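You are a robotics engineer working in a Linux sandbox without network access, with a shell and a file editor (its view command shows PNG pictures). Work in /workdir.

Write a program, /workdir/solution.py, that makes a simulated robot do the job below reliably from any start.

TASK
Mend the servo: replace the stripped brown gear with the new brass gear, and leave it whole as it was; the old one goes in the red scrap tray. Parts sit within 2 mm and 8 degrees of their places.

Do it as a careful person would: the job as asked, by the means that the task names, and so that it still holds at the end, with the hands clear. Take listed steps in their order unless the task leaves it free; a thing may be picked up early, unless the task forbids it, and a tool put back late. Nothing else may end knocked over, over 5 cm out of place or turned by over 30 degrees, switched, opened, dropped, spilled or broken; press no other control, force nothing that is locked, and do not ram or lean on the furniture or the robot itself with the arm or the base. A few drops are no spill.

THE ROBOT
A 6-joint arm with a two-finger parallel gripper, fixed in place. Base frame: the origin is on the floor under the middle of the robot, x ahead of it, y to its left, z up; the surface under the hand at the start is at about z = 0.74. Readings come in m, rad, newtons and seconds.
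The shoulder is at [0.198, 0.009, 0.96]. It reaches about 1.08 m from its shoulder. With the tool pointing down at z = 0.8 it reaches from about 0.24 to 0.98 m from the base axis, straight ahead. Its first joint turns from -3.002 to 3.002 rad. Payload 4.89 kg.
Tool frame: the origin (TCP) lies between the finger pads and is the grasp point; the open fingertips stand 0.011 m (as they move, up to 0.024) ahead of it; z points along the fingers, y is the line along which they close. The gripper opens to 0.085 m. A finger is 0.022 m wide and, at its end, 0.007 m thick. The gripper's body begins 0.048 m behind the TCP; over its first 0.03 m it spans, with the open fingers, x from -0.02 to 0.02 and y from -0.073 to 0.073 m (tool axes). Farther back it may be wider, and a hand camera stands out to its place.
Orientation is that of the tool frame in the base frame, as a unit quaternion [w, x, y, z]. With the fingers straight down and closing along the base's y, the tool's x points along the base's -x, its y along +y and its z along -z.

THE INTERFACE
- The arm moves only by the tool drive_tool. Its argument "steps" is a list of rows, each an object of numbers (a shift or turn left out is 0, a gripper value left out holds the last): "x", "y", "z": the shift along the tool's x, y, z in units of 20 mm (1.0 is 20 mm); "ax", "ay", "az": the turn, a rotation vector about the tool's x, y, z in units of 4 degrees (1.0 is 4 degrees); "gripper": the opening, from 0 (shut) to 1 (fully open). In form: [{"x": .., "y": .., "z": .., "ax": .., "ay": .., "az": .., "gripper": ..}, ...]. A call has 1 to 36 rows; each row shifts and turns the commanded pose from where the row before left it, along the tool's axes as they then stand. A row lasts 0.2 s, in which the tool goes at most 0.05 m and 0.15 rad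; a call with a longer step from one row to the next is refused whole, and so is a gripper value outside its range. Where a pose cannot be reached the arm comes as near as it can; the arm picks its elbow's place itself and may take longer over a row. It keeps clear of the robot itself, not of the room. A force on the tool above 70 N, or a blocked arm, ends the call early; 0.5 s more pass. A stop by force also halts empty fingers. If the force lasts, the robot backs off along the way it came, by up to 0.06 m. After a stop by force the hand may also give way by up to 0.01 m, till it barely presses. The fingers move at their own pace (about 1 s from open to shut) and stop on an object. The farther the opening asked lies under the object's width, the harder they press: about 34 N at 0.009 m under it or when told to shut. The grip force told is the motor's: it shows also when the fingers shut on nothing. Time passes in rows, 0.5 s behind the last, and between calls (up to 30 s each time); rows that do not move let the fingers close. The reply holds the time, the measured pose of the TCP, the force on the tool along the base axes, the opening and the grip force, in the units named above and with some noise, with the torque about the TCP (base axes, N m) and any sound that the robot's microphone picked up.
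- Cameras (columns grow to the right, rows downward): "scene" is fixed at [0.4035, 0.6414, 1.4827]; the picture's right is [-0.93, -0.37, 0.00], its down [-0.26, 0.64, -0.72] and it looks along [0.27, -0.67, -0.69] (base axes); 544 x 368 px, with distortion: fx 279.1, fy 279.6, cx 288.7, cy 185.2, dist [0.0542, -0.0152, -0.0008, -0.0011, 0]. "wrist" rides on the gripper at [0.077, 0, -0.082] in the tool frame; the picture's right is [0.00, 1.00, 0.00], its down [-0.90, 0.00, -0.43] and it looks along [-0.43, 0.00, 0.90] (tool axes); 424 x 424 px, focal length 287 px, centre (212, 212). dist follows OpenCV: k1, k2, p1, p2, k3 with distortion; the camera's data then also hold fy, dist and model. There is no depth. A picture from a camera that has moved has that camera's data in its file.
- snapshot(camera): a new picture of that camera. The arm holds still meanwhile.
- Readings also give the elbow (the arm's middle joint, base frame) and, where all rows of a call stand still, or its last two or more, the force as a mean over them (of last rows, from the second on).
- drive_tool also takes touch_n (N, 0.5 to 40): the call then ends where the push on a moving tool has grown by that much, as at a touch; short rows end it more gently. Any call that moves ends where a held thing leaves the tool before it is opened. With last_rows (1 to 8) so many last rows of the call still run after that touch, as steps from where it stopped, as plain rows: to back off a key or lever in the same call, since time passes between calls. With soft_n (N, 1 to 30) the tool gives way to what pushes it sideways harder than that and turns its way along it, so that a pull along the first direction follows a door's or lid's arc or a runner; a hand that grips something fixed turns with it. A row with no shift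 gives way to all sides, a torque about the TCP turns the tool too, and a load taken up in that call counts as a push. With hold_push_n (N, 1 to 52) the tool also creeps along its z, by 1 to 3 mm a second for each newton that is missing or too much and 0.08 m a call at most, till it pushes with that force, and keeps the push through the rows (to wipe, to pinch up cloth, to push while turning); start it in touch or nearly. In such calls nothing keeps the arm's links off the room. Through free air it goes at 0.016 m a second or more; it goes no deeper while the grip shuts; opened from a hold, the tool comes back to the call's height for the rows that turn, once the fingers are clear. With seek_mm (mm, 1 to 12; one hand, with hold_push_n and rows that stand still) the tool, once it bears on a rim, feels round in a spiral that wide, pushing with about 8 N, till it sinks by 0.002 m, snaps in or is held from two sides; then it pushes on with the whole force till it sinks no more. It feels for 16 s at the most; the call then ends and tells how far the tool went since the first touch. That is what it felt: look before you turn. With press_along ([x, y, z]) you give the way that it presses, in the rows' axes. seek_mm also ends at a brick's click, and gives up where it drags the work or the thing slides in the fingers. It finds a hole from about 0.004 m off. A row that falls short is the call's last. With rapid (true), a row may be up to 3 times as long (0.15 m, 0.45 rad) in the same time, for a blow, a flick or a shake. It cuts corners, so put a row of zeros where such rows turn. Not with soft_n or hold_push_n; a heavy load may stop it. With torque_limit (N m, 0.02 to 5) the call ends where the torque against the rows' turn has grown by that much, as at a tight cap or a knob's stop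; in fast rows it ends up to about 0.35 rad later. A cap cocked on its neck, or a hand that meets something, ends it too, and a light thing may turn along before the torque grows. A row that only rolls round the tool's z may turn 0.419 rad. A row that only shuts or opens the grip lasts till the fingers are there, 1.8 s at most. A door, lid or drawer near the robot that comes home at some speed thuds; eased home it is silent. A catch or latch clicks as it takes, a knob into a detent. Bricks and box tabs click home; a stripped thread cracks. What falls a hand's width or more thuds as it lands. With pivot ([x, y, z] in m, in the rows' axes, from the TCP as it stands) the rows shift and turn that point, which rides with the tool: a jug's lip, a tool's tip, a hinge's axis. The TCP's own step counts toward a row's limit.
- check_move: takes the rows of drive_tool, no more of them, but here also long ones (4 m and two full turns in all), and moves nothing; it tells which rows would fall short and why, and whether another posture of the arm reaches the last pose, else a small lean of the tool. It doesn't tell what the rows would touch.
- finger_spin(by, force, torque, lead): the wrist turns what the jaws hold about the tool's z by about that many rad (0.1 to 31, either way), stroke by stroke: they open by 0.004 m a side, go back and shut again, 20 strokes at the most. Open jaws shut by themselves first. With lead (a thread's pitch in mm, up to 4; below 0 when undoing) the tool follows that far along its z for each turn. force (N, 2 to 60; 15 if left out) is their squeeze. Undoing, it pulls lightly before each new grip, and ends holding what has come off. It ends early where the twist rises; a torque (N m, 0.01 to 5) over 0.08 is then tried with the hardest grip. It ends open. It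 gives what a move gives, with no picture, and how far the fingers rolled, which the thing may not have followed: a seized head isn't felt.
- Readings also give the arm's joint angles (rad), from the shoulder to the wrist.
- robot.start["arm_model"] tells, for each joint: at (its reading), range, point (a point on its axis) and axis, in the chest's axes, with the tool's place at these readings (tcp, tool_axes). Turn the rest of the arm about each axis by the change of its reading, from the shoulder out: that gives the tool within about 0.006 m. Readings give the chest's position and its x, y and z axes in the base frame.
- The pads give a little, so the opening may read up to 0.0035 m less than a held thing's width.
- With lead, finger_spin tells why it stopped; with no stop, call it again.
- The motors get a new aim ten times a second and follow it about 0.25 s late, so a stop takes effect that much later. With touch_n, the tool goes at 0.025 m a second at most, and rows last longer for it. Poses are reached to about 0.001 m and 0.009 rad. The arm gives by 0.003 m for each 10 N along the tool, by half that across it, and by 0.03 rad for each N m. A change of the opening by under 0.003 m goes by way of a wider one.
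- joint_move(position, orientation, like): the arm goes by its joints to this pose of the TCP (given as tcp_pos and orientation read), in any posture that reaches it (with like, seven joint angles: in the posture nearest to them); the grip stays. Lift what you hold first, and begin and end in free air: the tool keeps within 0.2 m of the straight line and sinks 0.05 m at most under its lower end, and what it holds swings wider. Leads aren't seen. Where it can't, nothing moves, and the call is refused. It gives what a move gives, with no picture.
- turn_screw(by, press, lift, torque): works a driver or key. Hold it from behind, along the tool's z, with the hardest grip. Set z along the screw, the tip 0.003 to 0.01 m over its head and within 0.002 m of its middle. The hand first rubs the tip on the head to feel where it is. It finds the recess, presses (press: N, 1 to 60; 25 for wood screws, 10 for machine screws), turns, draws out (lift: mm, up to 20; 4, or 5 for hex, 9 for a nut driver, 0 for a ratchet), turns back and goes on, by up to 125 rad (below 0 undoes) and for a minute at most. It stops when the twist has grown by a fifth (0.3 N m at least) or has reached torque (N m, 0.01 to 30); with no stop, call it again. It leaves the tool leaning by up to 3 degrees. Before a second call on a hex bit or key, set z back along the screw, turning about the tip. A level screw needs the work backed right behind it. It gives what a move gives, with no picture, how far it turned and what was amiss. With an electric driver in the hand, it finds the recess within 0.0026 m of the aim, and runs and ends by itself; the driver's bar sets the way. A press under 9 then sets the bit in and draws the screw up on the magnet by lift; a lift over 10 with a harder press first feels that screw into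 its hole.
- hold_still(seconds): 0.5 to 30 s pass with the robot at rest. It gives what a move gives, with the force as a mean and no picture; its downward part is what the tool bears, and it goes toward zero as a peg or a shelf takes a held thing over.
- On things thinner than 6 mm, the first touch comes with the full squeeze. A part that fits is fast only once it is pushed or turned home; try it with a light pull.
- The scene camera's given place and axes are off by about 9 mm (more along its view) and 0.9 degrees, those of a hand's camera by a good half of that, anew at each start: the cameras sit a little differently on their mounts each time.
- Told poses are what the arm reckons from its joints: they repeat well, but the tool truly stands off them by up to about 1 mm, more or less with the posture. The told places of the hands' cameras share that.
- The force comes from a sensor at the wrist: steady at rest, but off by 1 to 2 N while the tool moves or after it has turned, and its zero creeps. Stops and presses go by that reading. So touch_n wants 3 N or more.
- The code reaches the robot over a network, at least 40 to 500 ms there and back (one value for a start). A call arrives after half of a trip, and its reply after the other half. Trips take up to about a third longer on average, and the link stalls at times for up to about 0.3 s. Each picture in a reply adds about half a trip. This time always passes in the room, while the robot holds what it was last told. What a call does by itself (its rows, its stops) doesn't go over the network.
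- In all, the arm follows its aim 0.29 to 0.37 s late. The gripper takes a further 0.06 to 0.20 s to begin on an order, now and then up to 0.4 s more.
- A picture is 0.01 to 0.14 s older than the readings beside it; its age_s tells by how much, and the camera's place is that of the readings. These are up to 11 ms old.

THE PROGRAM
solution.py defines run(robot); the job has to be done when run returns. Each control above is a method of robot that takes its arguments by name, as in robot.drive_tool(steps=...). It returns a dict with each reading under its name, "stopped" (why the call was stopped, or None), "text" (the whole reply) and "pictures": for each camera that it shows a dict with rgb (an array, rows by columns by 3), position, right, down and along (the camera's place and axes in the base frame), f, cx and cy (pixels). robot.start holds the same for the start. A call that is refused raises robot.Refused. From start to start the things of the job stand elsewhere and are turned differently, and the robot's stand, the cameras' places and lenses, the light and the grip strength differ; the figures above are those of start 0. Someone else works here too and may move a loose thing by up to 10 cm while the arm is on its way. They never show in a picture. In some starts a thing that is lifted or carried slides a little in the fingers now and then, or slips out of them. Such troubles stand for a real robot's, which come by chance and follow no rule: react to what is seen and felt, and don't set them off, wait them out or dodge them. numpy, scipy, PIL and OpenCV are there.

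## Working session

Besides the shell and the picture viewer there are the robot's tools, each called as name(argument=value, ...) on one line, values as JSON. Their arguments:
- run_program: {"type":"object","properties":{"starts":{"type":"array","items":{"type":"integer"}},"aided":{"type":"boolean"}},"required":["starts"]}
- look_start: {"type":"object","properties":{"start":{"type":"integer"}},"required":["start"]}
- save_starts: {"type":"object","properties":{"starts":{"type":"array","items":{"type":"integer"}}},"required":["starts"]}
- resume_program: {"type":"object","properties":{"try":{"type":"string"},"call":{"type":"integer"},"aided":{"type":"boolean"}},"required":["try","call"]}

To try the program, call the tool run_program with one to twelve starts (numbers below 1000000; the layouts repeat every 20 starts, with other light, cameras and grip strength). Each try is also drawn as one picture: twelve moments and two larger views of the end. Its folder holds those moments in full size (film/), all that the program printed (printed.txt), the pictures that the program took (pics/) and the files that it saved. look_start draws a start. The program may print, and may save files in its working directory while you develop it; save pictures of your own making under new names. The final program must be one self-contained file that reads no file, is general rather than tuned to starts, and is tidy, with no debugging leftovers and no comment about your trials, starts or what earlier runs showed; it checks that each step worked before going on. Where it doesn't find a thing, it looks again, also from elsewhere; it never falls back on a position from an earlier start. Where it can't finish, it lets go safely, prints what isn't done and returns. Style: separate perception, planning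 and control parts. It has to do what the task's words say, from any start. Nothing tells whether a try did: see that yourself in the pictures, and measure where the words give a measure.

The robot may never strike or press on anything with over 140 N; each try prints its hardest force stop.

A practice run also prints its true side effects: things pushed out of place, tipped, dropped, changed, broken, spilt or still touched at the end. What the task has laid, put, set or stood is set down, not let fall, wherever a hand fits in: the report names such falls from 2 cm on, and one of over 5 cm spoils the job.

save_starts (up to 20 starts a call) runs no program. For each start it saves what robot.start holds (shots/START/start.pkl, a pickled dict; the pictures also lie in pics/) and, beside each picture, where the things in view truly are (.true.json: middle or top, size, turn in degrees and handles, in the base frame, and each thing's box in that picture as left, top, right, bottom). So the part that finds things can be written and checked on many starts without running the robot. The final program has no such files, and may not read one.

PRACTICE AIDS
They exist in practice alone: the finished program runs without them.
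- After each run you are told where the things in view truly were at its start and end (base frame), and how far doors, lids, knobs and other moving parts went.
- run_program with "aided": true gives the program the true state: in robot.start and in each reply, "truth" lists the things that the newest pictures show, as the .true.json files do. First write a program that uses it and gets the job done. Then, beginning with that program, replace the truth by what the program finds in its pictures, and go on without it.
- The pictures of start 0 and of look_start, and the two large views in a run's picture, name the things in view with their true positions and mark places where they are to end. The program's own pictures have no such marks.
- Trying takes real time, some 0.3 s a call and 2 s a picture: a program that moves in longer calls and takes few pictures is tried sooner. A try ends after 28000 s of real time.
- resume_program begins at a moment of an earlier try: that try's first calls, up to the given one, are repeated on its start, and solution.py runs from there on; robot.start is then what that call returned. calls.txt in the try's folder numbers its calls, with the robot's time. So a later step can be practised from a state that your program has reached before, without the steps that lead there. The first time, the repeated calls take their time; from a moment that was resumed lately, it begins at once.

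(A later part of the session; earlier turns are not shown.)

run_program(starts=[9,10,12,16,17,18,19,711021], aided=true)

```text
start 9: the program ran to its end; ended at 993 s after 551 calls; force stops 0; side effects: none; picture: runs/060_start9/film.png
truly, at the start (base frame, m): servo in its vice middle [0.677, -0.277, 0.779], turned -85.0 degrees; new brass gear middle [0.631, -0.472, 0.75], turned -48.0 degrees; black gear cover middle [0.677, -0.277, 0.808], turned -85.0 degrees; red servo wheel middle [0.676, -0.261, 0.829], turned -85.0 degrees; scrap tray top [0.7, -0.097, 0.744], turned -80.0 degrees; teal junior t-shirt middle [0.666, 0.3, 0.778], its own corners (two of the hem, then the upper outer ends) [[0.659, 0.276, 0.773], [0.691, 0.298, 0.746], [0.607, 0.323, 0.745], [0.761, 0.36, 0.745]], the middle of its top edge [0.681, 0.369, 0.746], 17% lying open; red scrap tray middle [0.7, -0.097, 0.755], turned -80.0 degrees; white laundry tub middle [0.66, 0.31, 0.775], turned 0.0 degrees
truly, at the end (base frame, m): servo in its vice middle [0.677, -0.277, 0.779], turned -85.0 degrees; black gear cover middle [0.677, -0.277, 0.808], turned -85.0 degrees; red servo wheel middle [0.676, -0.261, 0.829], turned -85.0 degrees; stripped brown gear middle [0.699, -0.095, 0.75], turned -27.0 degrees; scrap tray top [0.702, -0.097, 0.744], turned -80.0 degrees; red scrap tray middle [0.702, -0.097, 0.755], turned -80.0 degrees; servo leaflet middle [0.907, -0.2, 0.873], turned -90.0 degrees
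The servo is mended and the brown gear is in the scrap tray.
TRUTH ok; 132 pics cpu 58; DROP brown 131 z0.747; UNSCRAPPED; RIM=131; RIM=131; EAR=0; DROP brass 0 z0.75; EAR=0; DROP brass 0 z0.746; EAR=0; DROP brass 0 z0.746; EAR=0; lower(); pick(cover)

start 10: the program ran to its end; ended at 1167 s after 603 calls; force stops 0; side effects: none; picture: runs/060_start10/film.png
truly, at the start (base frame, m): servo in its vice middle [0.372, 0.566, 0.779], turned -41.0 degrees; new brass gear middle [0.533, 0.416, 0.746], turned -163.0 degrees; black gear cover middle [0.372, 0.566, 0.808], turned -41.0 degrees; red servo wheel middle [0.36, 0.576, 0.829], turned -41.0 degrees; scrap tray top [0.152, 0.566, 0.744], turned 16.0 degrees; red scrap tray middle [0.152, 0.566, 0.755], turned 16.0 degrees; servo leaflet middle [0.315, 0.819, 0.873], turned 1.0 degrees; white servo tray middle [0.638, 0.57, 0.749], turned 0.0 degrees
truly, at the end (base frame, m): servo in its vice middle [0.372, 0.566, 0.779], turned -41.0 degrees; black gear cover middle [0.372, 0.566, 0.808], turned -41.0 degrees; red servo wheel middle [0.36, 0.576, 0.829], turned -41.0 degrees; stripped brown gear middle [0.151, 0.565, 0.75], turned -84.0 degrees; scrap tray top [0.152, 0.566, 0.744], turned 16.0 degrees; red scrap tray middle [0.152, 0.566, 0.755], turned 16.0 degrees; servo leaflet middle [0.315, 0.819, 0.873], turned 1.0 degrees
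The servo is mended and the brown gear is in the scrap tray.
TRUTH ok; 141 pics cpu 64; DROP brown 0 z0.746; UNSCRAPPED; EAR=0; DROP brown 133 z0.747; UNSCRAPPED; RIM=133; RIM=133; EAR=0; DROP brass 0 z0.746; EAR=0; DROP brass 0 z0.746; EAR=0; DROP brass 0 z0.746; EAR=0

start 12: the program ran to its end; ended at 844 s after 480 calls; force stops 0; side effects: none; picture: runs/060_start12/film.png
truly, at the start (base frame, m): servo in its vice middle [0.661, -0.272, 0.779], turned -108.0 degrees; new brass gear middle [0.663, -0.154, 0.746], turned -43.0 degrees; black gear cover middle [0.661, -0.272, 0.808], turned -108.0 degrees; red servo wheel middle [0.666, -0.257, 0.829], turned -108.0 degrees; scrap tray top [0.776, -0.096, 0.744], turned -103.0 degrees
truly, at the end (base frame, m): servo in its vice middle [0.661, -0.272, 0.779], turned -108.0 degrees; white first gear middle [0.661, -0.273, 0.798], turned -108.0 degrees; silver second gear middle [0.666, -0.257, 0.803], turned -108.0 degrees; new brass gear middle [0.671, -0.198, 0.747], turned 135.0 degrees; grey output gear middle [0.572, -0.179, 0.752], turned -108.0 degrees; ball bearing middle [0.572, -0.179, 0.748], turned -108.0 degrees; black gear cover middle [0.553, -0.338, 0.754], turned -108.0 degrees; red servo wheel middle [0.542, -0.249, 0.745], turned -108.0 degrees; stripped brown gear middle [0.776, -0.096, 0.75], turned -42.0 degrees; scrap tray top [0.776, -0.096, 0.744], turned -103.0 degrees; red scrap tray middle [0.776, -0.096, 0.755], turned -103.0 degrees; servo leaflet middle [0.962, -0.299, 0.873], turned -88.0 degrees; white servo tray middle [0.709, -0.49, 0.749], turned -103.0 degrees
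Stopped: the brass gear could not be stood up. Not done: fit the brass gear; fit the output gear; fit the cover; fit the wheel; see that the brown gear is still in the scrap tray.
TRUTH ['wheel[30.9 -120.3 -84.0]@-0/0', 'cover[96.1 -82.3 -54.0]@-0/0', 'output[-44.9 -113.4 -67.0]@-0/0', 'brass[-74.4 -13.4 -70.0]@-117/131', 'bearing[-44.9 -113.4 -67.0]@-0/0']; 135 pics cpu 59; DROP brown 0 z0.746; UNSCRAPPED; EAR=0; DROP brown 0 z0.746; UNSCRAPPED; EAR=0; DROP brown 0 z0.746; UNSCRAPPED; EAR=0; DROP brass 0 z0.746; EAR=0; DROP brass 131 z0.747; RIM=131; lower(); pick(brass gear); RIM=131; lower(); pick(brass gear); RIM=131; lower(); pick(brass gear); RIM=131; lower(); pick(brass gear); RIM=131; lower(); pick(brass gear); RIM=131; lower(); pick(brass gear)

start 16: the program ran to its end; ended at 1452 s after 663 calls; force stops 0; side effects: none; picture: runs/060_start16/film.png
truly, at the start (base frame, m): servo in its vice middle [0.289, 0.577, 0.779], turned 1.0 degrees; new brass gear middle [0.369, 0.482, 0.746], turned -108.0 degrees; black gear cover middle [0.289, 0.577, 0.808], turned 1.0 degrees; red servo wheel middle [0.273, 0.577, 0.829], turned 1.0 degrees; scrap tray top [0.11, 0.599, 0.744], turned -35.0 degrees; red scrap tray middle [0.11, 0.599, 0.755], turned -35.0 degrees; servo leaflet middle [0.313, 0.817, 0.873], turned 1.0 degrees; teal junior t-shirt middle [-0.249, 0.566, 0.778], its own corners (two of the hem, then the upper outer ends) [[-0.226, 0.559, 0.773], [-0.247, 0.592, 0.746], [-0.273, 0.507, 0.745], [-0.309, 0.662, 0.745]], the middle of its top edge [-0.318, 0.581, 0.746], 17% lying open
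truly, at the end (base frame, m): servo in its vice middle [0.288, 0.577, 0.779], turned 1.0 degrees; black gear cover middle [0.288, 0.577, 0.808], turned 1.0 degrees; red servo wheel middle [0.272, 0.577, 0.829], turned 1.0 degrees; stripped brown gear middle [0.11, 0.598, 0.75], turned 59.0 degrees; scrap tray top [0.11, 0.599, 0.744], turned -35.0 degrees; red scrap tray middle [0.11, 0.599, 0.755], turned -35.0 degrees; servo leaflet middle [0.313, 0.817, 0.873], turned 1.0 degrees
The servo is mended and the brown gear is in the scrap tray.
TRUTH ok; 191 pics cpu 117; DROP brown 131 z0.747; UNSCRAPPED; RIM=131; RIM=131; EAR=0; DROP brass 0 z0.746; EAR=0; DROP brass 0 z0.746; EAR=0; DROP brass 0 z0.746; EAR=0

start 17: the program ran to its end; ended at 940 s after 523 calls; force stops 0; side effects: none; picture: runs/060_start17/film.png
truly, at the start (base frame, m): servo in its vice middle [0.274, 0.509, 0.779], turned 10.0 degrees; new brass gear middle [0.511, 0.406, 0.746], turned -44.0 degrees; black gear cover middle [0.274, 0.509, 0.808], turned 10.0 degrees; red servo wheel middle [0.258, 0.506, 0.829], turned 10.0 degrees; scrap tray top [0.125, 0.629, 0.744], turned 0.0 degrees; teal junior t-shirt middle [-0.249, 0.566, 0.778], its own corners (two of the hem, then the upper outer ends) [[-0.226, 0.559, 0.773], [-0.247, 0.592, 0.746], [-0.273, 0.507, 0.745], [-0.309, 0.662, 0.745]], the middle of its top edge [-0.318, 0.581, 0.746], 17% lying open; white laundry tub middle [-0.26, 0.56, 0.775], turned 90.0 degrees; red scrap tray middle [0.125, 0.629, 0.755], turned 0.0 degrees
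truly, at the end (base frame, m): servo in its vice middle [0.273, 0.509, 0.779], turned 10.0 degrees; grey output gear middle [0.258, 0.506, 0.819], turned 10.0 degrees; black gear cover middle [0.273, 0.509, 0.808], turned 10.0 degrees; red servo wheel middle [0.258, 0.506, 0.829], turned 10.0 degrees; stripped brown gear middle [0.124, 0.63, 0.75], turned -81.0 degrees; scrap tray top [0.125, 0.629, 0.744], turned 0.0 degrees; red scrap tray middle [0.125, 0.629, 0.755], turned 0.0 degrees; servo leaflet middle [0.303, 0.808, 0.873], turned 0.0 degrees
The servo is mended and the brown gear is in the scrap tray.
TRUTH ok; 127 pics cpu 53; DROP brown 131 z0.747; UNSCRAPPED; RIM=131; RIM=131; EAR=0; DROP brass 0 z0.746; EAR=0; DROP brass 0 z0.746; EAR=0; DROP brass 0 z0.746; EAR=0

start 18: the program ran to its end; ended at 1222 s after 642 calls; force stops 0; side effects: none; picture: runs/060_start18/film.png
truly, at the start (base frame, m): servo in its vice middle [0.632, -0.257, 0.779], turned -134.0 degrees; new brass gear middle [0.605, -0.517, 0.75], turned -150.0 degrees; black gear cover middle [0.632, -0.257, 0.808], turned -134.0 degrees; red servo wheel middle [0.643, -0.246, 0.829], turned -134.0 degrees; scrap tray top [0.664, -0.046, 0.744], turned -98.0 degrees
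truly, at the end (base frame, m): servo in its vice middle [0.632, -0.257, 0.779], turned -134.0 degrees; black gear cover middle [0.632, -0.257, 0.808], turned -134.0 degrees; red servo wheel middle [0.643, -0.246, 0.829], turned -134.0 degrees; stripped brown gear middle [0.666, -0.046, 0.75], turned -100.0 degrees; scrap tray top [0.664, -0.046, 0.744], turned -98.0 degrees; red scrap tray middle [0.664, -0.046, 0.755], turned -98.0 degrees; servo leaflet middle [0.914, -0.193, 0.873], turned -91.0 degrees
The servo is mended and the brown gear is in the scrap tray.
TRUTH ok; 161 pics cpu 57; DROP brown 0 z0.746; UNSCRAPPED; EAR=0; DROP brown 0 z0.746; UNSCRAPPED; EAR=0; DROP brown 0 z0.746; UNSCRAPPED; EAR=0; DROP brass 0 z0.746; EAR=0; lower(); pick(brass gear); lower(); pick(brass gear); DROP brass 0 z0.746; EAR=0; DROP brass 132 z0.747; RIM=132; RIM=131; EAR=0

start 19: the program ran to its end; ended at 1009 s after 526 calls; force stops 0; side effects: none; picture: runs/060_start19/film.png
truly, at the start (base frame, m): servo in its vice middle [0.552, -0.391, 0.779], turned -44.0 degrees; black gear cover middle [0.552, -0.391, 0.808], turned -44.0 degrees; red servo wheel middle [0.541, -0.379, 0.829], turned -44.0 degrees; scrap tray top [0.621, -0.211, 0.744], turned -66.0 degrees; teal junior t-shirt middle [0.616, 0.149, 0.778], its own corners (two of the hem, then the upper outer ends) [[0.609, 0.126, 0.773], [0.642, 0.147, 0.746], [0.557, 0.173, 0.745], [0.712, 0.21, 0.745]], the middle of its top edge [0.631, 0.219, 0.746], 17% lying open; white laundry tub middle [0.61, 0.16, 0.775], turned 0.0 degrees; red scrap tray middle [0.621, -0.211, 0.755], turned -66.0 degrees
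truly, at the end (base frame, m): servo in its vice middle [0.552, -0.39, 0.779], turned -44.0 degrees; grey output gear middle [0.541, -0.38, 0.819], turned -44.0 degrees; black gear cover middle [0.552, -0.39, 0.808], turned -43.0 degrees; red servo wheel middle [0.54, -0.379, 0.829], turned -44.0 degrees; stripped brown gear middle [0.619, -0.209, 0.75], turned 35.0 degrees; scrap tray top [0.621, -0.211, 0.744], turned -66.0 degrees; red scrap tray middle [0.621, -0.211, 0.755], turned -66.0 degrees; servo leaflet middle [0.865, -0.455, 0.873], turned -92.0 degrees
The servo is mended and the brown gear is in the scrap tray.
TRUTH ok; 124 pics cpu 62; DROP brown 131 z0.747; UNSCRAPPED; RIM=131; RIM=131; EAR=0; DROP brass 0 z0.746; EAR=0; DROP brass 0 z0.746; EAR=0; DROP brass 0 z0.746; EAR=0

start 711021: the program ran to its end; ended at 986 s after 533 calls; force stops 0; side effects: servo worn was dropped, not set down; picture: runs/060_start711021/film.png
truly, at the start (base frame, m): servo in its vice middle [0.647, -0.359, 0.779], turned -122.0 degrees; new brass gear middle [0.587, -0.605, 0.75], turned -132.0 degrees; black gear cover middle [0.647, -0.359, 0.808], turned -122.0 degrees; red servo wheel middle [0.656, -0.346, 0.829], turned -122.0 degrees; scrap tray top [0.607, -0.182, 0.744], turned -76.0 degrees; teal junior t-shirt middle [0.616, 0.2, 0.778], its own corners (two of the hem, then the upper outer ends) [[0.609, 0.176, 0.773], [0.641, 0.198, 0.746], [0.557, 0.223, 0.745], [0.712, 0.26, 0.745]], the middle of its top edge [0.631, 0.269, 0.746], 17% lying open; white laundry tub middle [0.61, 0.21, 0.775], turned 0.0 degrees; red scrap tray middle [0.607, -0.182, 0.755], turned -76.0 degrees
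truly, at the end (base frame, m): servo in its vice middle [0.647, -0.359, 0.779], turned -122.0 degrees; white first gear middle [0.647, -0.36, 0.798], turned -122.0 degrees; silver second gear middle [0.656, -0.346, 0.803], turned -122.0 degrees; new brass gear middle [0.587, -0.605, 0.75], turned -132.0 degrees; grey output gear middle [0.485, -0.362, 0.752], turned -122.0 degrees; ball bearing middle [0.485, -0.362, 0.748], turned -122.0 degrees; black gear cover middle [0.545, -0.302, 0.754], turned -122.0 degrees; red servo wheel middle [0.546, -0.422, 0.745], turned -122.0 degrees; stripped brown gear middle [0.624, -0.253, 0.747], turned -138.0 degrees; scrap tray top [0.608, -0.182, 0.744], turned -76.0 degrees; red scrap tray middle [0.608, -0.182, 0.755], turned -76.0 degrees; servo leaflet middle [0.853, -0.336, 0.873], turned -92.0 degrees
Stopped: the brown gear could not be stood up. Not done: put the brown gear in the scrap tray; fit the brass gear; fit the output gear; fit the cover; fit the wheel; see that the brown gear is still in the scrap tray.
TRUTH ['wheel[122.9 -52.3 -84.0]@0/0', 'cover[5.7 -116.7 -54.0]@0/0', 'output[104.4 -135.8 -67.0]@0/0', 'brass[239.5 79.5 -58.0]@-10/0', 'bearing[104.4 -135.8 -67.0]@0/0', 'brown']; 179 pics cpu 116; DROP brown 0 z0.746; UNSCRAPPED; EAR=0; DROP brown 0 z0.746; UNSCRAPPED; EAR=0; DROP brown 134 z0.747; UNSCRAPPED; RIM=134; lower(); pick(brown gear); RIM=134; lower(); pick(brown gear); RIM=134; lower(); pick(brown gear); RIM=134; lower(); pick(brown gear); RIM=134; lower(); pick(brown gear); RIM=134; lower(); pick(brown gear)
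```

```bash
cd /workdir && cat dev/sheet.py; grep -n "pick(brass" runs/060_start12/log.txt | head -20; awk 'NR>=1' runs/060_start12/log.txt | grep -n "stand_up" | tail -3
```

```text
import sys,glob,cv2,numpy as np
fs=sorted(glob.glob(f'/workdir/runs/{sys.argv[1]}/pics/*wrist.png'))[int(sys.argv[2]):int(sys.argv[3])]
S=200; ims=[]
for f in fs:
    im=cv2.resize(cv2.imread(f),(S,S),interpolation=cv2.INTER_AREA); cv2.putText(im,f.split('/')[-1][:3],(2,14),0,0.5,(0,255,0),1); ims.append(im)
while len(ims)%8: ims.append(ims[0]*0)
cv2.imwrite('/tmp/sheet_%s.png'%sys.argv[1],np.vstack([np.hstack(ims[i:i+8]) for i in range(0,len(ims),8)]))
664:  > pick(brass gear)
684:  = pick(brass gear) -> True
764:  > pick(brass gear)
786:  = pick(brass gear) -> True
870:    > pick(brass gear, 0)
890:    = pick(brass gear, 0) -> False
922:    > pick(brass gear, 0)
939:    = pick(brass gear, 0) -> False
971:    > pick(brass gear, 0)
991:    = pick(brass gear, 0) -> False
1023:    > pick(brass gear, 0)
1043:    = pick(brass gear, 0) -> False
1075:    > pick(brass gear, 0)
1093:    = pick(brass gear, 0) -> False
1125:    > pick(brass gear, 0)
1144:    = pick(brass gear, 0) -> False
763:  = stand_up(brass gear) -> None
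832:  > stand_up(brass gear)
1145:    ! stand_up(brass gear) Unfinished('the brass gear could not be stood up')
```

```bash
cd /workdir && sed -n '866,892p;922,940p;985,992p;1036,1044p' runs/060_start12/log.txt | cut -c1-190; echo; grep -n -B12 "pick(brown gear, 0) -> False" runs/060_start711021/log.txt | grep -v "recognise\|refine\|pic " | cut -c1-190 | head -70; python dev/sheet.py 060_start12 88 104; python dev/sheet.py 060_start711021 160 176
```

```text
      631.2 n13 [532.5 -218.9 1079.9]@157.7/0.2 F[-0.3 -0.1 -1.1] g20.0  
      pic 97
      = parking_pose(brass gear, ., array, array) -> [612.11 -108.68 740.30]@-100.1/0.0
    = parking_place(brass gear) -> [612.11 -108.68 740.30]@-100.1/0.0
    > pick(brass gear, 0)
      632.8 n2 [532.5 -218.9 1079.9]@157.7/0.2 F[-0.1 0.1 -0.9] g34.8  
      > locate(brass gear)
        637.3 n19 [662.3 -194.6 885.4]@-136.3/0.3 F[-0.6 -0.7 -3.5] g34.8  
        pic 98
        = recognise(view98, GEAR_ON_RIM, [666.84 -196.56 740.11]@-16.5/0.0, 0.0250, 0.4189) -> ([666.48 -196.86 740.11]@-16.7/0.0, 0.9434)
        641.1 n14 [661.7 -195.6 825.1]@163.7/0.0 F[0.5 -0.4 -1.6] g34.8  
        pic 99
        = recognise(view99, GEAR_ON_RIM, [666.48 -196.86 740.11]@-16.7/0.0, 0.0080, 0.4189) -> ([666.49 -196.56 740.11]@-16.9/0.0, 0.9259)
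        = refine (view98, view99) GEAR_ON_RIM [666.72 -196.67 739.50]@-16.9/0.0 -> ([666.72 -196.67 739.57]@-17.1/0.0, 0.9191)
      = locate(brass gear) -> [666.72 -196.67 739.57]@-17.1/0.0
      642.7 n3 [662.4 -194.9 804.2]@163.1/0.0 F[0.1 -0.4 -1.4] g34.8  
      644.2 n4 [662.4 -194.9 804.3]@163.3/0.0 F[-0.2 -0.2 -1.3] g34.8  
      645.7 n4 [662.4 -194.8 804.2]@163.0/0.0 F[-0.2 -0.1 -1.1] g34.8  
      647.2 n4 [661.9 -195.2 804.5]@163.3/0.0 F[0.1 0.0 -1.3] g34.8  
      = trim [0.5 0.3 0.1] -> [-0.0 -0.0 0.4] in 3
        649.7 n11t [662.1 -195.3 777.1]@163.3/0.1 F[-0.1 -0.2 1.6] g34.8 stopped in row 10: TOUCH 
      = lower(0.7691) -> False
      650.8 n2 [662.1 -195.3 777.2]@163.3/0.0 F[-0.1 -0.2 0.8] g34.8  
      652.1 n3 [662.0 -195.2 812.0]@163.3/0.1 F[-0.2 -0.2 -0.6] g34.8  
    = pick(brass gear, 0) -> False
    > find_fallen(brass gear)
      655.1 n11 [661.9 -194.8 1080.6]@163.3/0.1 F[0.0 0.0 -0.5] g34.8  
    > pick(brass gear, 0)
      675.2 n2 [667.2 -195.7 885.4]@-146.0/0.0 F[-0.7 -0.1 -2.0] g34.8  
      > locate(brass gear)
        680.0 n20 [662.2 -194.8 885.5]@104.5/0.2 F[0.6 0.2 1.7] g34.8  
        pic 105
        = recognise(view105, GEAR_ON_RIM, [666.79 -196.56 739.34]@-16.0/0.0, 0.0250, 0.4189) -> ([666.78 -196.71 739.34]@-17.1/0.0, 0.9018)
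        683.7 n14 [662.4 -194.8 824.8]@163.3/0.1 F[-0.0 -0.2 -0.1] g34.8  
        pic 106
        = recognise(view106, GEAR_ON_RIM, [666.78 -196.71 739.34]@-17.1/0.0, 0.0080, 0.4189) -> ([666.99 -196.69 739.34]@-17.3/0.0, 0.9154)
        = refine (view105, view106) GEAR_ON_RIM [666.75 -196.59 739.79]@-17.3/0.0 -> ([666.75 -196.59 739.82]@-17.8/0.0, 0.9039)
      = locate(brass gear) -> [666.75 -196.59 739.82]@-17.8/0.0
      685.3 n3 [667.5 -196.7 805.0]@162.8/0.1 F[0.0 -0.1 -0.0] g34.8  
      = trim [-0.2 0.2 0.7] -> [-0.2 0.2 0.7] in 0
        686.6 n11t [667.9 -196.4 799.0]@162.8/0.1 F[0.4 0.1 -0.3] g34.8 stopped in row 4: TOUCH 
      = lower(0.7693) -> False
      687.7 n2 [668.0 -196.4 799.2]@162.8/0.1 F[-0.0 -0.1 -0.2] g34.8  
      689.0 n3 [667.9 -195.9 834.5]@162.8/0.2 F[0.5 0.0 0.1] g34.8  
    = pick(brass gear, 0) -> False
    > find_fallen(brass gear)
      723.2 n4 [673.4 -198.9 804.2]@161.8/0.1 F[0.4 -0.2 0.0] g34.8  
      = trim [0.7 0.2 0.2] -> [0.3 -0.1 -0.3] in 3
        724.3 n11t [673.1 -198.3 800.5]@161.8/0.1 F[0.4 0.8 -0.2] g34.8 stopped in row 3: TOUCH 
      = lower(0.7695) -> False
      725.5 n2 [673.2 -198.5 800.8]@161.8/0.1 F[0.2 0.3 -0.2] g34.8  
      726.8 n3 [673.3 -198.4 836.4]@161.8/0.2 F[-0.2 0.2 -0.4] g34.8  
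    = pick(brass gear, 0) -> False
    > find_fallen(brass gear)
      762.8 n4 [662.0 -194.3 804.9]@163.7/0.3 F[0.3 0.0 -0.5] g34.8  
      764.3 n4 [661.6 -195.0 804.0]@163.8/0.3 F[-0.2 -0.3 -0.5] g34.8  
      = trim [-0.7 0.2 1.3] -> [-0.5 0.1 -0.0] in 3
        766.9 n11t [662.1 -194.9 776.9]@163.8/0.8 F[0.5 0.3 0.1] g34.8 stopped in row 10: TOUCH 
      = lower(0.7690) -> False
      768.0 n2 [662.0 -194.9 777.0]@163.8/0.6 F[0.1 0.1 -0.2] g34.8  
      769.3 n3 [661.3 -195.0 812.0]@163.8/0.6 F[0.1 0.3 -0.6] g34.8  
    = pick(brass gear, 0) -> False
    > find_fallen(brass gear)

1027-      709.9 n28 [622.7 -255.5 884.6]@151.8/0.2 F[0.0 0.3 -0.3] g34.8  
1028-      711.6 n5 [622.5 -255.2 803.2]@151.8/0.2 F[0.2 -0.1 -0.4] g34.8  
1029-      713.1 n4 [623.2 -254.0 803.6]@151.8/0.1 F[-0.1 0.0 -0.3] g34.8  
1030-      714.6 n4 [622.3 -254.4 803.6]@151.9/0.1 F[-0.2 0.2 -0.5] g34.8  
1031-      716.1 n4 [623.0 -253.3 803.6]@151.8/0.2 F[-0.1 0.1 -0.3] g34.8  
1032-      717.5 n4 [623.0 -253.3 803.2]@151.9/0.2 F[-0.0 0.1 -0.2] g34.8  
1033-      719.1 n4 [622.0 -252.6 803.3]@151.8/0.3 F[-0.2 0.2 -0.4] g34.8  
1034-      = trim [-0.0 -2.6 -0.2] -> [-0.5 0.0 -0.1] in 5
1035-        720.7 n11t [622.0 -252.5 792.3]@151.8/0.2 F[-0.5 -0.2 1.0] g34.8 stopped in row 5: TOUCH 
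1036-      = lower(0.7684) -> False
1037-      721.7 n2 [622.1 -252.6 792.3]@151.8/0.3 F[-0.4 -0.1 0.5] g34.8  
1038-      723.0 n3 [622.0 -252.8 827.1]@151.8/0.3 F[0.0 -0.3 -0.3] g34.8  
1039:    = pick(brown gear, 0) -> False
--
1092-      = locate(brown gear) -> [626.98 -255.03 738.45]@147.9/0.0
1093-      760.1 n4 [630.7 -257.6 884.3]@-46.7/0.2 F[-1.8 -3.6 -2.3] g34.8  
1094-      766.4 n28 [627.7 -255.3 883.8]@148.8/0.2 F[-0.3 -0.2 -0.0] g34.8  
1095-      768.1 n5 [627.5 -255.4 803.0]@148.8/0.3 F[0.1 -0.2 0.2] g34.8  
1096-      769.5 n4 [627.5 -255.4 802.9]@148.5/0.2 F[-0.1 -0.0 0.1] g34.8  
1097-      = trim [-0.3 0.2 0.0] -> [-0.3 0.2 -0.1] in 1
1098-        771.1 n11t [627.7 -255.9 792.4]@148.5/0.2 F[-0.2 -0.4 0.6] g34.8 stopped in row 5: TOUCH 
1099-      = lower(0.7680) -> False
1100-      772.2 n2 [627.7 -255.8 792.4]@148.5/0.2 F[0.1 -0.4 0.5] g34.8  
1101-      773.5 n3 [627.2 -255.4 828.1]@148.5/0.3 F[0.1 0.0 -0.2] g34.8  
1102:    = pick(brown gear, 0) -> False
--
1156-      810.9 n4 [630.3 -257.4 884.0]@-46.7/0.0 F[-1.9 -4.0 -3.5] g34.8  
1157-      817.1 n28 [632.6 -258.4 884.2]@151.0/0.2 F[-0.1 -0.3 -0.2] g34.8  
1158-      818.8 n5 [632.7 -258.7 803.2]@151.0/0.2 F[0.3 -0.4 -0.3] g34.8  
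1159-      820.3 n4 [632.6 -258.6 803.2]@151.4/0.2 F[0.1 -0.7 -0.1] g34.8  
1160-      821.8 n4 [632.5 -258.6 803.3]@151.2/0.3 F[0.0 -0.4 -0.2] g34.8  
1161-      823.3 n4 [633.6 -258.7 803.3]@151.3/0.2 F[0.0 -0.3 -0.3] g34.8  
1162-      824.8 n4 [633.5 -258.7 803.5]@151.4/0.2 F[0.0 -0.3 -0.0] g34.8  
1163-      = trim [-0.4 0.1 -0.2] -> [0.4 0.1 0.1] in 4
1164-        826.3 n11t [633.2 -258.7 792.3]@151.4/0.1 F[-0.4 -0.1 1.3] g34.8 stopped in row 5: TOUCH 
1165-      = lower(0.7684) -> False
1166-      827.4 n2 [633.2 -258.7 792.4]@151.4/0.2 F[-0.2 -0.1 0.8] g34.8  
1167-      828.7 n3 [633.1 -258.6 827.2]@151.4/0.2 F[0.3 0.3 -0.3] g34.8  
1168:    = pick(brown gear, 0) -> False
--
1231-      = locate(brown gear) -> [627.12 -255.73 739.98]@157.4/0.0
1232-      871.7 n4 [631.3 -258.5 884.8]@-46.9/0.3 F[-2.0 -3.9 -3.2] g34.8  
1233-      877.9 n27 [622.9 -254.2 884.2]@158.1/0.2 F[0.0 -0.3 -0.4] g34.8  
1234-      879.5 n5 [623.1 -254.1 804.3]@158.1/0.2 F[0.1 -0.2 -0.4] g34.8  
1235-      881.0 n4 [623.1 -254.2 804.8]@158.2/0.2 F[-0.0 -0.3 -0.4] g34.8  
1236-      882.5 n4 [622.6 -253.6 803.9]@158.3/0.2 F[0.0 -0.1 -0.3] g34.8  
1237-      = trim [0.6 -0.3 -0.2] -> [0.1 0.2 -0.6] in 2
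1238-        884.1 n11t [622.7 -253.7 792.3]@158.3/0.2 F[0.3 -0.2 0.9] g34.8 stopped in row 5: TOUCH 
1239-      = lower(0.7695) -> False
1240-      885.2 n2 [622.8 -253.7 792.3]@158.3/0.2 F[-0.1 -0.1 0.8] g34.8  
1241-      886.5 n3 [622.3 -253.2 827.9]@158.3/0.3 F[0.2 -0.5 -0.5] g34.8  
1242:    = pick(brown gear, 0) -> False
--
1295-      = locate(brown gear) -> [626.80 -255.08 738.49]@150.8/0.0
1296-      924.1 n4 [631.0 -259.2 884.7]@-46.4/0.1 F[-1.8 -3.6 -3.1] g34.8  
1297-      930.4 n28 [627.7 -255.5 884.3]@151.6/0.2 F[0.2 0.1 -0.3] g34.8  
1298-      932.1 n5 [627.7 -255.4 803.3]@151.6/0.2 F[0.3 0.1 -0.1] g34.8  
1299-      = trim [0.0 0.2 0.3] -> [0.0 0.2 0.3] in 0
1300-        933.7 n11t [627.8 -255.9 792.3]@151.6/0.2 F[-0.2 -0.3 0.1] g34.8 stopped in row 5: TOUCH 
1301-      = lower(0.7680) -> False
1302-      934.8 n2 [627.9 -255.9 792.3]@151.6/0.2 F[0.2 -0.4 0.5] g34.8  
1303-      936.1 n3 [627.6 -255.3 826.9]@151.6/0.2 F[0.1 -0.2 -0.5] g34.8  
1304:    = pick(brown gear, 0) -> False
--
1355-      = locate(brown gear) -> [626.90 -255.47 739.53]@148.2/0.0
1356-      970.3 n4 [630.9 -257.9 884.4]@-46.5/0.2 F[-2.0 -3.9 -2.9] g34.8  
1357-      976.6 n28 [632.8 -259.7 884.3]@149.1/0.3 F[-0.1 -0.3 -0.4] g34.8  
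1358-      978.3 n5 [632.8 -259.5 804.3]@149.1/0.3 F[0.3 -0.4 -0.3] g34.8  
1359-      = trim [-0.1 -0.3 0.2] -> [-0.1 -0.3 0.2] in 0
1360-        979.9 n11t [632.6 -259.6 792.2]@149.1/0.2 F[-0.2 -0.3 0.7] g34.8 stopped in row 5: TOUCH 
```

View /tmp/sheet_060_start12.png

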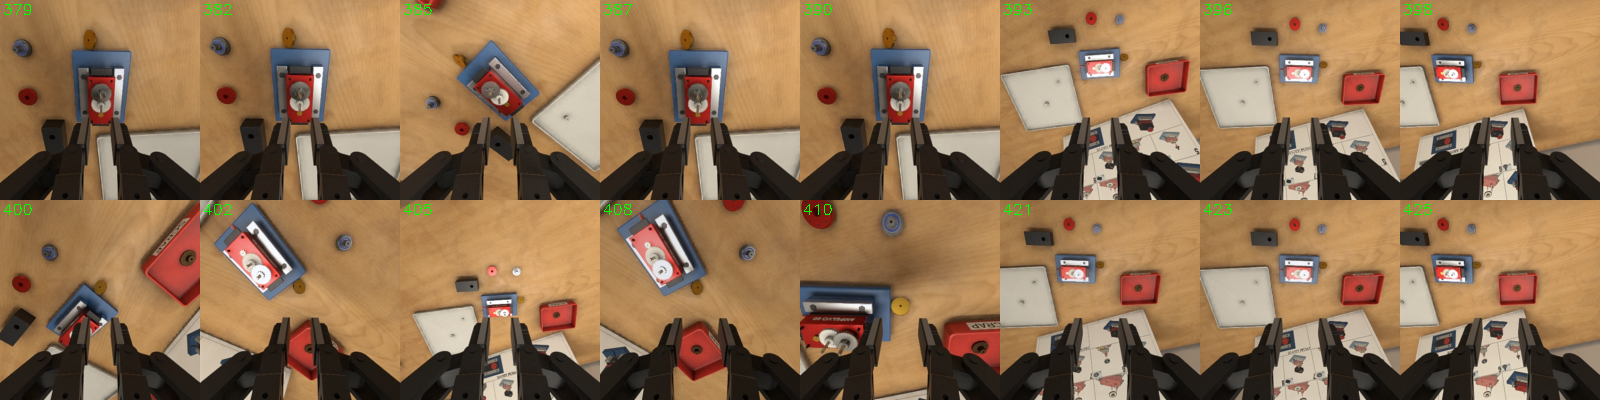

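View /tmp/sheet_060_start711021.png

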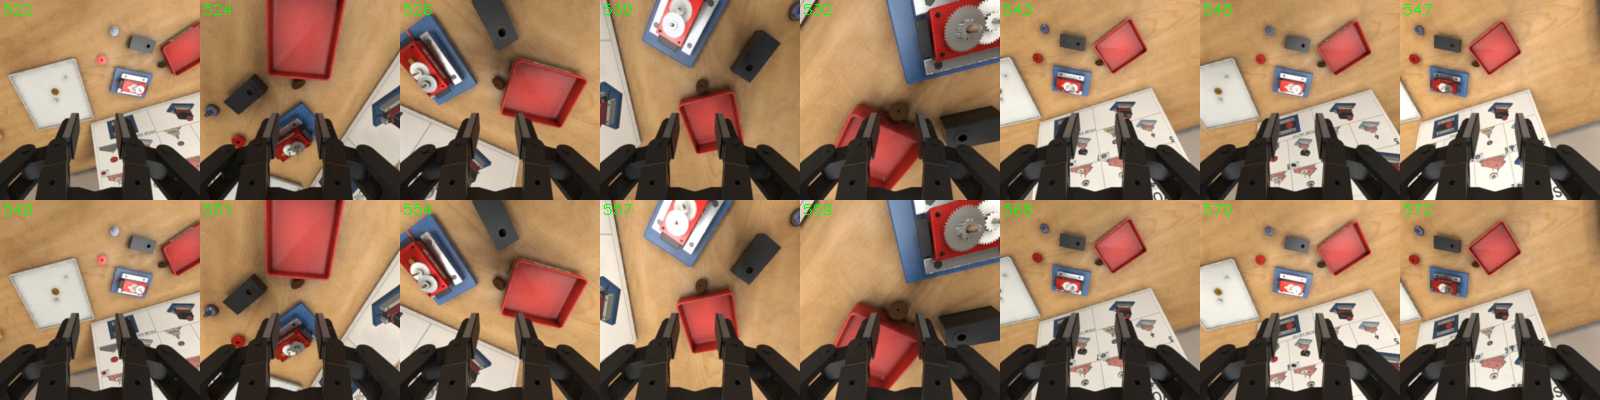

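```bash
cd /workdir && cp solution.py /tmp/dev_prev.py && cat src/[a-f]_*.py > dev/final_v6.py && cat dev/ed.py dev/state.py /tmp/x_rest.py; sed -n '820,866p' runs/060_start12/log.txt | cut -c1-150; grep -n "lower(.*False" -B8 runs/060_start9/log.txt | cut -c1-150
```

```text
def sub(f,a,b):
    import glob
    f=glob.glob(f'/workdir/src/{f}_*.py')[0]
    s=open(f).read(); assert s.count(a)==1,(f,a,s.count(a)); open(f,'w').write(s.replace(a,b))
def between(f,a,b,new):
    import glob
    f=glob.glob(f'/workdir/src/{f}_*.py')[0]
    s=open(f).read(); i=s.index(a); j=s.index(b,i+1) if b else len(s); open(f,'w').write(s[:i]+new+s[j:])
# usage: state.py run:pic ... -> python text that restores a Mender's state when resuming
exec(open('/workdir/dev/lib.py').read())
S={}
for a in sys.argv[1:]:
    run,i=a.split(':'); p=pics(run)[int(i)]
    st=dict(mount=[np.array(m).tolist() for m in p['mount']],z=float(p['table_z']),poses={},seated=[])
    for n,k in (('vice','SERVO'),('red scrap','TRAY'),('wheel','RED_WHEEL'),('cover','BLACK_COVER'),('output','GREY_GEAR'),('brown','BROWN_GEAR'),('brass','BRASS_GEAR')):
        T=truth(p,n); t=[t for t in p['truth'] if n in t['name']][0]
        if T.p[2]>.78: st['seated'].append(k)
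        else: st['poses'][k]=[float(T.p[0]),float(T.p[1]),float(T.yaw)]
        if t['tilt']>20: st['fallen']=k
    S[tuple(st["poses"]["SERVO"][:2])]=st
print('_STATES=',S)
print('''
def _restore(robot):
    m=Mender(robot); st=_STATES[min(_STATES,key=lambda k:level_distance(k,m.arm.pose.p))]; G=globals()
    m.scout.mount=Pose(*st['mount']); b=m.bench; b.table_z=st['z']; b.seated={G[k] for k in st['seated']}
    b.poses={G[k]:Pose.upright([x,y,st['z']],yaw) for k,(x,y,yaw) in st['poses'].items()}
    m.arm.aim=Pose.downward(m.arm.pose.p,m.arm.pose.yaw)
    return m,G.get(st.get('fallen'))
''')
def _run(robot):
    m,part=_restore(robot); m.fallen=BROWN_GEAR
    for s in m.steps()[4:]: m.take(*s[1:])
    m.leave()
      600.7 n1 [664.5 -272.8 885.4]@72.3/0.2 F[0.6 0.2 0.5] g20.0  
      602.4 n5 [660.9 -273.9 866.9]@72.3/0.2 F[1.0 -0.7 1.1] g20.0  
      pic 91
      > check_servo(view91)
        = recognise(view91, OPEN_SERVO, [661.59 -271.79 740.30]@-107.8/0.0, 0.0080, 0.1047) -> ([661.60 -271.90 740.30]@-107.8/0.0, 0.9614)
      = check_servo(view91) -> True
    = locate_seat(brass gear) -> [661.33 -272.76 802.30]@-107.8/0.0
  = sees_seated(brass gear) -> False
= note_slip(brass gear) -> None
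> is_fitted(brass gear)
= is_fitted(brass gear) -> False
> fit(brass gear)
  > stand_up(brass gear)
    > find_fallen(brass gear)
      605.1 n9 [661.0 -273.9 1079.6]@72.3/0.2 F[0.7 0.6 0.8] g20.0  
      609.2 n17 [661.5 -270.0 1080.4]@158.0/0.2 F[-0.2 -0.5 -1.4] g20.0  
      pic 92
      = recognise(view92, GEAR, [670.00 -195.46 740.30]@0.0/0.0, 0.0098, 3.1416, 0.0040) -> ([669.69 -195.95 739.85]@0.0/0.0, 0.7261)
      = recognise(view92, GEAR_ON_RIM, [670.00 -195.46 740.30]@0.0/0.0, 0.0101, 3.1416, 0.0040) -> ([666.64 -196.37 740.96]@-23.4/0.0, 0.9543)
      = recognise(view92, GEAR_ON_PINION, [670.00 -195.46 740.30]@0.0/0.0, 0.0098, 3.1416, 0.0040) -> ([666.74 -196.28 739.97]@0.0/0.0, 0.8095)
      > from_two_sides(brass gear, [666.64 -196.37 740.96]@-23.4/0.0, 0.0040, ((OPEN_SERVO, [661.60 -271.90 740.30]@-107.8/0.0), (SCRAP_TRAY, [776.18 
        611.6 n5 [647.6 -263.9 1079.9]@163.6/0.2 F[-0.3 -0.4 -1.7] g20.0  
        pic 93
        = recognise(view93, GEAR_ON_RIM, [666.64 -196.37 740.96]@-23.4/0.0, 0.0101, 3.1416, 0.0040) -> ([666.50 -196.39 741.52]@-22.7/0.0, 0.9636)
        614.6 n8 [686.1 -129.1 1080.1]@163.6/0.2 F[-0.2 0.2 -1.3] g20.0  
        pic 94
        = recognise(view94, GEAR_ON_RIM, [666.64 -196.37 740.96]@-23.4/0.0, 0.0101, 3.1416, 0.0040) -> ([666.77 -195.80 741.82]@-17.5/0.0, 0.9008)
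        = recognise(view94, GEAR_ON_RIM, [666.50 -196.39 741.52]@-22.7/0.0, 0.0080, 0.4189) -> ([666.83 -195.93 741.52]@-22.8/0.0, 0.9029)
        = refine (view93, view94) GEAR_ON_RIM [666.96 -196.23 739.95]@-22.8/0.0 -> ([666.94 -196.21 740.07]@-22.5/0.0, 0.8873)
      = from_two_sides(brass gear, [666.64 -196.37 740.96]@-23.4/0.0, 0.0040, ((OPEN_SERVO, [661.60 -271.90 740.30]@-107.8/0.0), (SCRAP_TRAY, [776.18 
      619.8 n17 [667.0 -196.1 885.1]@113.9/0.3 F[1.0 -0.2 -0.1] g20.0  
      pic 95
      624.4 n19 [666.9 -196.1 885.2]@-146.3/0.1 F[-0.8 -0.1 -2.5] g20.0  
      pic 96
      = recognise(view95, GEAR, [666.94 -196.21 740.07]@-22.5/0.0, 0.0120, 3.1416, 0.0040) -> ([667.17 -196.68 739.82]@-22.5/0.0, 0.6286)
      = recognise(view96, GEAR, [667.17 -196.68 739.82]@-22.5/0.0, 0.0080, 0.4189) -> ([666.66 -196.67 739.82]@-22.5/0.0, 0.6837)
      = refine (view95, view96) GEAR [666.97 -196.67 739.59]@-22.5/0.0 -> ([666.83 -196.68 739.73]@-22.5/0.0, 0.6057)
      = recognise(view95, GEAR_ON_RIM, [666.94 -196.21 740.07]@-22.5/0.0, 0.0120, 3.1416, 0.0040) -> ([666.91 -196.35 741.12]@-21.8/0.0, 0.9251)
      = recognise(view96, GEAR_ON_RIM, [666.91 -196.35 741.12]@-21.8/0.0, 0.0080, 0.4189) -> ([666.27 -196.79 741.12]@-16.1/0.0, 0.9363)
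      = refine (view95, view96) GEAR_ON_RIM [666.84 -196.62 740.02]@-16.1/0.0 -> ([666.84 -196.56 740.11]@-16.5/0.0, 0.8986)
      = recognise(view95, GEAR_ON_PINION, [666.94 -196.21 740.07]@-22.5/0.0, 0.0120, 3.1416, 0.0040) -> ([667.24 -196.75 739.39]@-22.5/0.0, 0.7880)
      = recognise(view96, GEAR_ON_PINION, [667.24 -196.75 739.39]@-22.5/0.0, 0.0080, 0.4189) -> ([666.79 -196.62 739.39]@-22.5/0.0, 0.7873)
      = refine (view95, view96) GEAR_ON_PINION [667.02 -196.67 739.39]@-22.5/0.0 -> ([666.89 -196.72 739.54]@-22.5/0.0, 0.7679)
    = find_fallen(brass gear) -> (brass gear, [666.84 -196.56 740.11]@-16.5/0.0)
    > parking_place(brass gear)
      627.9 n8 [666.7 -195.7 1081.0]@-146.3/0.0 F[-0.7 -0.2 -3.0] g20.0  
      631.2 n13 [532.5 -218.9 1079.9]@157.7/0.2 F[-0.3 -0.1 -1.1] g20.0  
1135-      863.8 n15 [617.7 -122.1 804.4]@91.9/0.2 F[0.5 0.2 0.1] g46.0  
1136-      pic 118
1137-      = recognise(view118, COVER, [617.79 -121.97 741.31]@-88.0/0.0, 0.0080, 0.4189) -> ([618.61 -121.78 741.31]@-88.0/0.0, 0.7758)
1138-      = refine (view117, view118) COVER [618.42 -122.39 739.99]@-88.0/0.0 -> ([618.51 -122.52 739.48]@-88.0/0.0, 0.7561)
1139-    = locate(cover) -> [618.51 -122.52 739.48]@-88.0/0.0
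1140-    865.5 n3 [618.5 -126.3 803.6]@91.9/0.2 F[0.2 0.6 0.3] g46.0  
1141-    = trim [-0.1 -0.3 0.6] -> [-0.1 -0.3 0.6] in 0
1142-      867.5 n11t [619.0 -126.4 785.1]@91.9/0.2 F[-0.1 -0.2 0.9] g46.4 stopped in row 7: TOUCH 
1143:    = lower(0.7680) -> False
```

```bash
cd /workdir && grep -n "|gear\||cover\|parking_pose(cover" runs/060_start9/log.txt | cut -c1-170 | head -12; sed -n '1144,1165p' runs/060_start9/log.txt | cut -c1-150; grep -n "" runs/060_start12/calls.txt | sed -n '388,394p' | cut -c1-150; grep -n "find_fallen(brown" runs/060_start711021/log.txt | head -8
```

```text
159:    = parking_pose(cover, ., array, array) -> [577.24 -183.06 739.80]@-85.3/0.0
179:    137.0 n6 [677.4 -275.5 838.6]@95.0/0.2 F[-0.2 -0.7 -0.5] g34.0  pop |gear [677 -276 825]@-85.0/0
183:      138.1 n2 [677.0 -276.4 885.0]@95.0/0.1 F[-0.3 0.1 -0.4] g34.0   |gear [677 -277 871]@-85.0/0
184:      140.8 n10 [576.9 -183.0 803.1]@95.0/0.1 F[0.0 -0.5 -0.5] g34.0   |gear [577 -184 786]@-85.0/1
185:        143.4 n9t [577.1 -183.0 778.1]@95.0/0.1 F[0.7 -0.7 -0.2] g34.0   |gear [577 -184 762]@-85.0/1
187:        146.2 n26t [577.3 -183.3 770.9]@95.0/0.2 F[-1.2 0.0 0.8] g34.0 stopped in row 11: TOUCH  |gear [577 -184 754]@-85.0/1
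1108:      836.4 n15 [577.1 -184.1 802.6]@95.3/0.3 F[0.5 0.3 -0.3] g46.0   |gear [619 -123 754]@-88.0/0
1171:    888.1 n6 [618.8 -129.6 783.8]@92.1/0.1 F[0.1 0.9 -1.7] g34.0   |gear [618 -123 770]@-88.0/0
1174:    889.8 n5 [618.5 -129.6 895.2]@92.1/0.1 F[0.4 -0.1 -1.1] g34.0   |gear [618 -123 882]@-88.0/0
1175:    892.7 n11 [683.0 -345.0 894.8]@94.6/0.0 F[-0.4 0.5 -0.8] g34.0   |gear [682 -338 881]@-85.0/0
1184:    895.0 n6 [678.6 -283.7 866.8]@94.6/0.0 F[0.1 0.1 -0.6] g34.0   |gear [678 -277 853]@-85.0/0
1190:      903.8 n10t [678.1 -283.7 837.9]@94.9/0.3 F[0.3 0.3 -0.5] g34.0   |gear [677 -277 825]@-85.0/0
    868.6 n2 [619.0 -126.4 785.1]@91.9/0.2 F[0.1 -0.1 0.6] g46.4  
    869.9 n3 [618.9 -126.2 820.2]@91.9/0.1 F[-0.1 -0.6 -0.5] g46.4  
  = pick(cover) -> False
= fit(cover) -> None
> is_fitted(cover)
= is_fitted(cover) -> False
> fit(cover)
  > stand_up(cover)
  = stand_up(cover) -> None
  > pick(cover)
    871.0 n2 [618.8 -126.1 820.0]@91.9/0.2 F[0.1 -0.3 -0.3] g46.4  
    > locate(cover)
      872.4 n3 [618.2 -126.0 885.1]@91.9/0.1 F[0.1 0.2 -0.2] g46.4  
      875.7 n13 [618.5 -122.6 884.9]@152.3/0.2 F[-1.8 1.0 -1.1] g46.0  
      pic 119
      = recognise(view119, COVER, [618.51 -122.52 739.48]@-88.0/0.0, 0.0250, 0.4189) -> ([618.42 -122.82 739.48]@-88.2/0.0, 0.7729)
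      879.8 n15 [618.5 -122.8 802.8]@92.1/0.1 F[0.2 -0.3 -0.3] g46.0  
      pic 120
      = recognise(view120, COVER, [618.42 -122.82 739.48]@-88.2/0.0, 0.0080, 0.4189) -> ([618.66 -122.36 739.48]@-88.0/0.0, 0.9714)
      = refine (view119, view120) COVER [618.67 -122.97 738.54]@-88.0/0.0 -> ([618.60 -122.62 739.16]@-88.0/0.0, 0.7655)
    = locate(cover) -> [618.60 -122.62 739.16]@-88.0/0.0
    881.5 n3 [619.0 -129.5 802.9]@92.1/0.1 F[0.3 -0.5 0.1] g46.0  
388:388 686.6 s drive_tool
389:389 687.7 s drive_tool
390:390 689.0 s drive_tool
391:391 691.7 s drive_tool
392:392 693.5 s drive_tool
393:393 693.5 s snapshot
394:394 696.2 s drive_tool
350:    > find_fallen(brown gear)
388:    = find_fallen(brown gear) -> (brown gear, [626.31 -283.01 739.16]@-121.8/0.0)
466:    > find_fallen(brown gear)
506:    = find_fallen(brown gear) -> (brown gear, [625.14 -273.65 738.76]@-31.8/0.0)
584:    > find_fallen(brown gear)
1008:    = find_fallen(brown gear) -> (brown gear, [627.06 -254.93 738.13]@145.6/0.0)
1040:    > find_fallen(brown gear)
1081:    = find_fallen(brown gear) -> (brown gear, [626.79 -254.90 738.28]@147.8/0.0)
```

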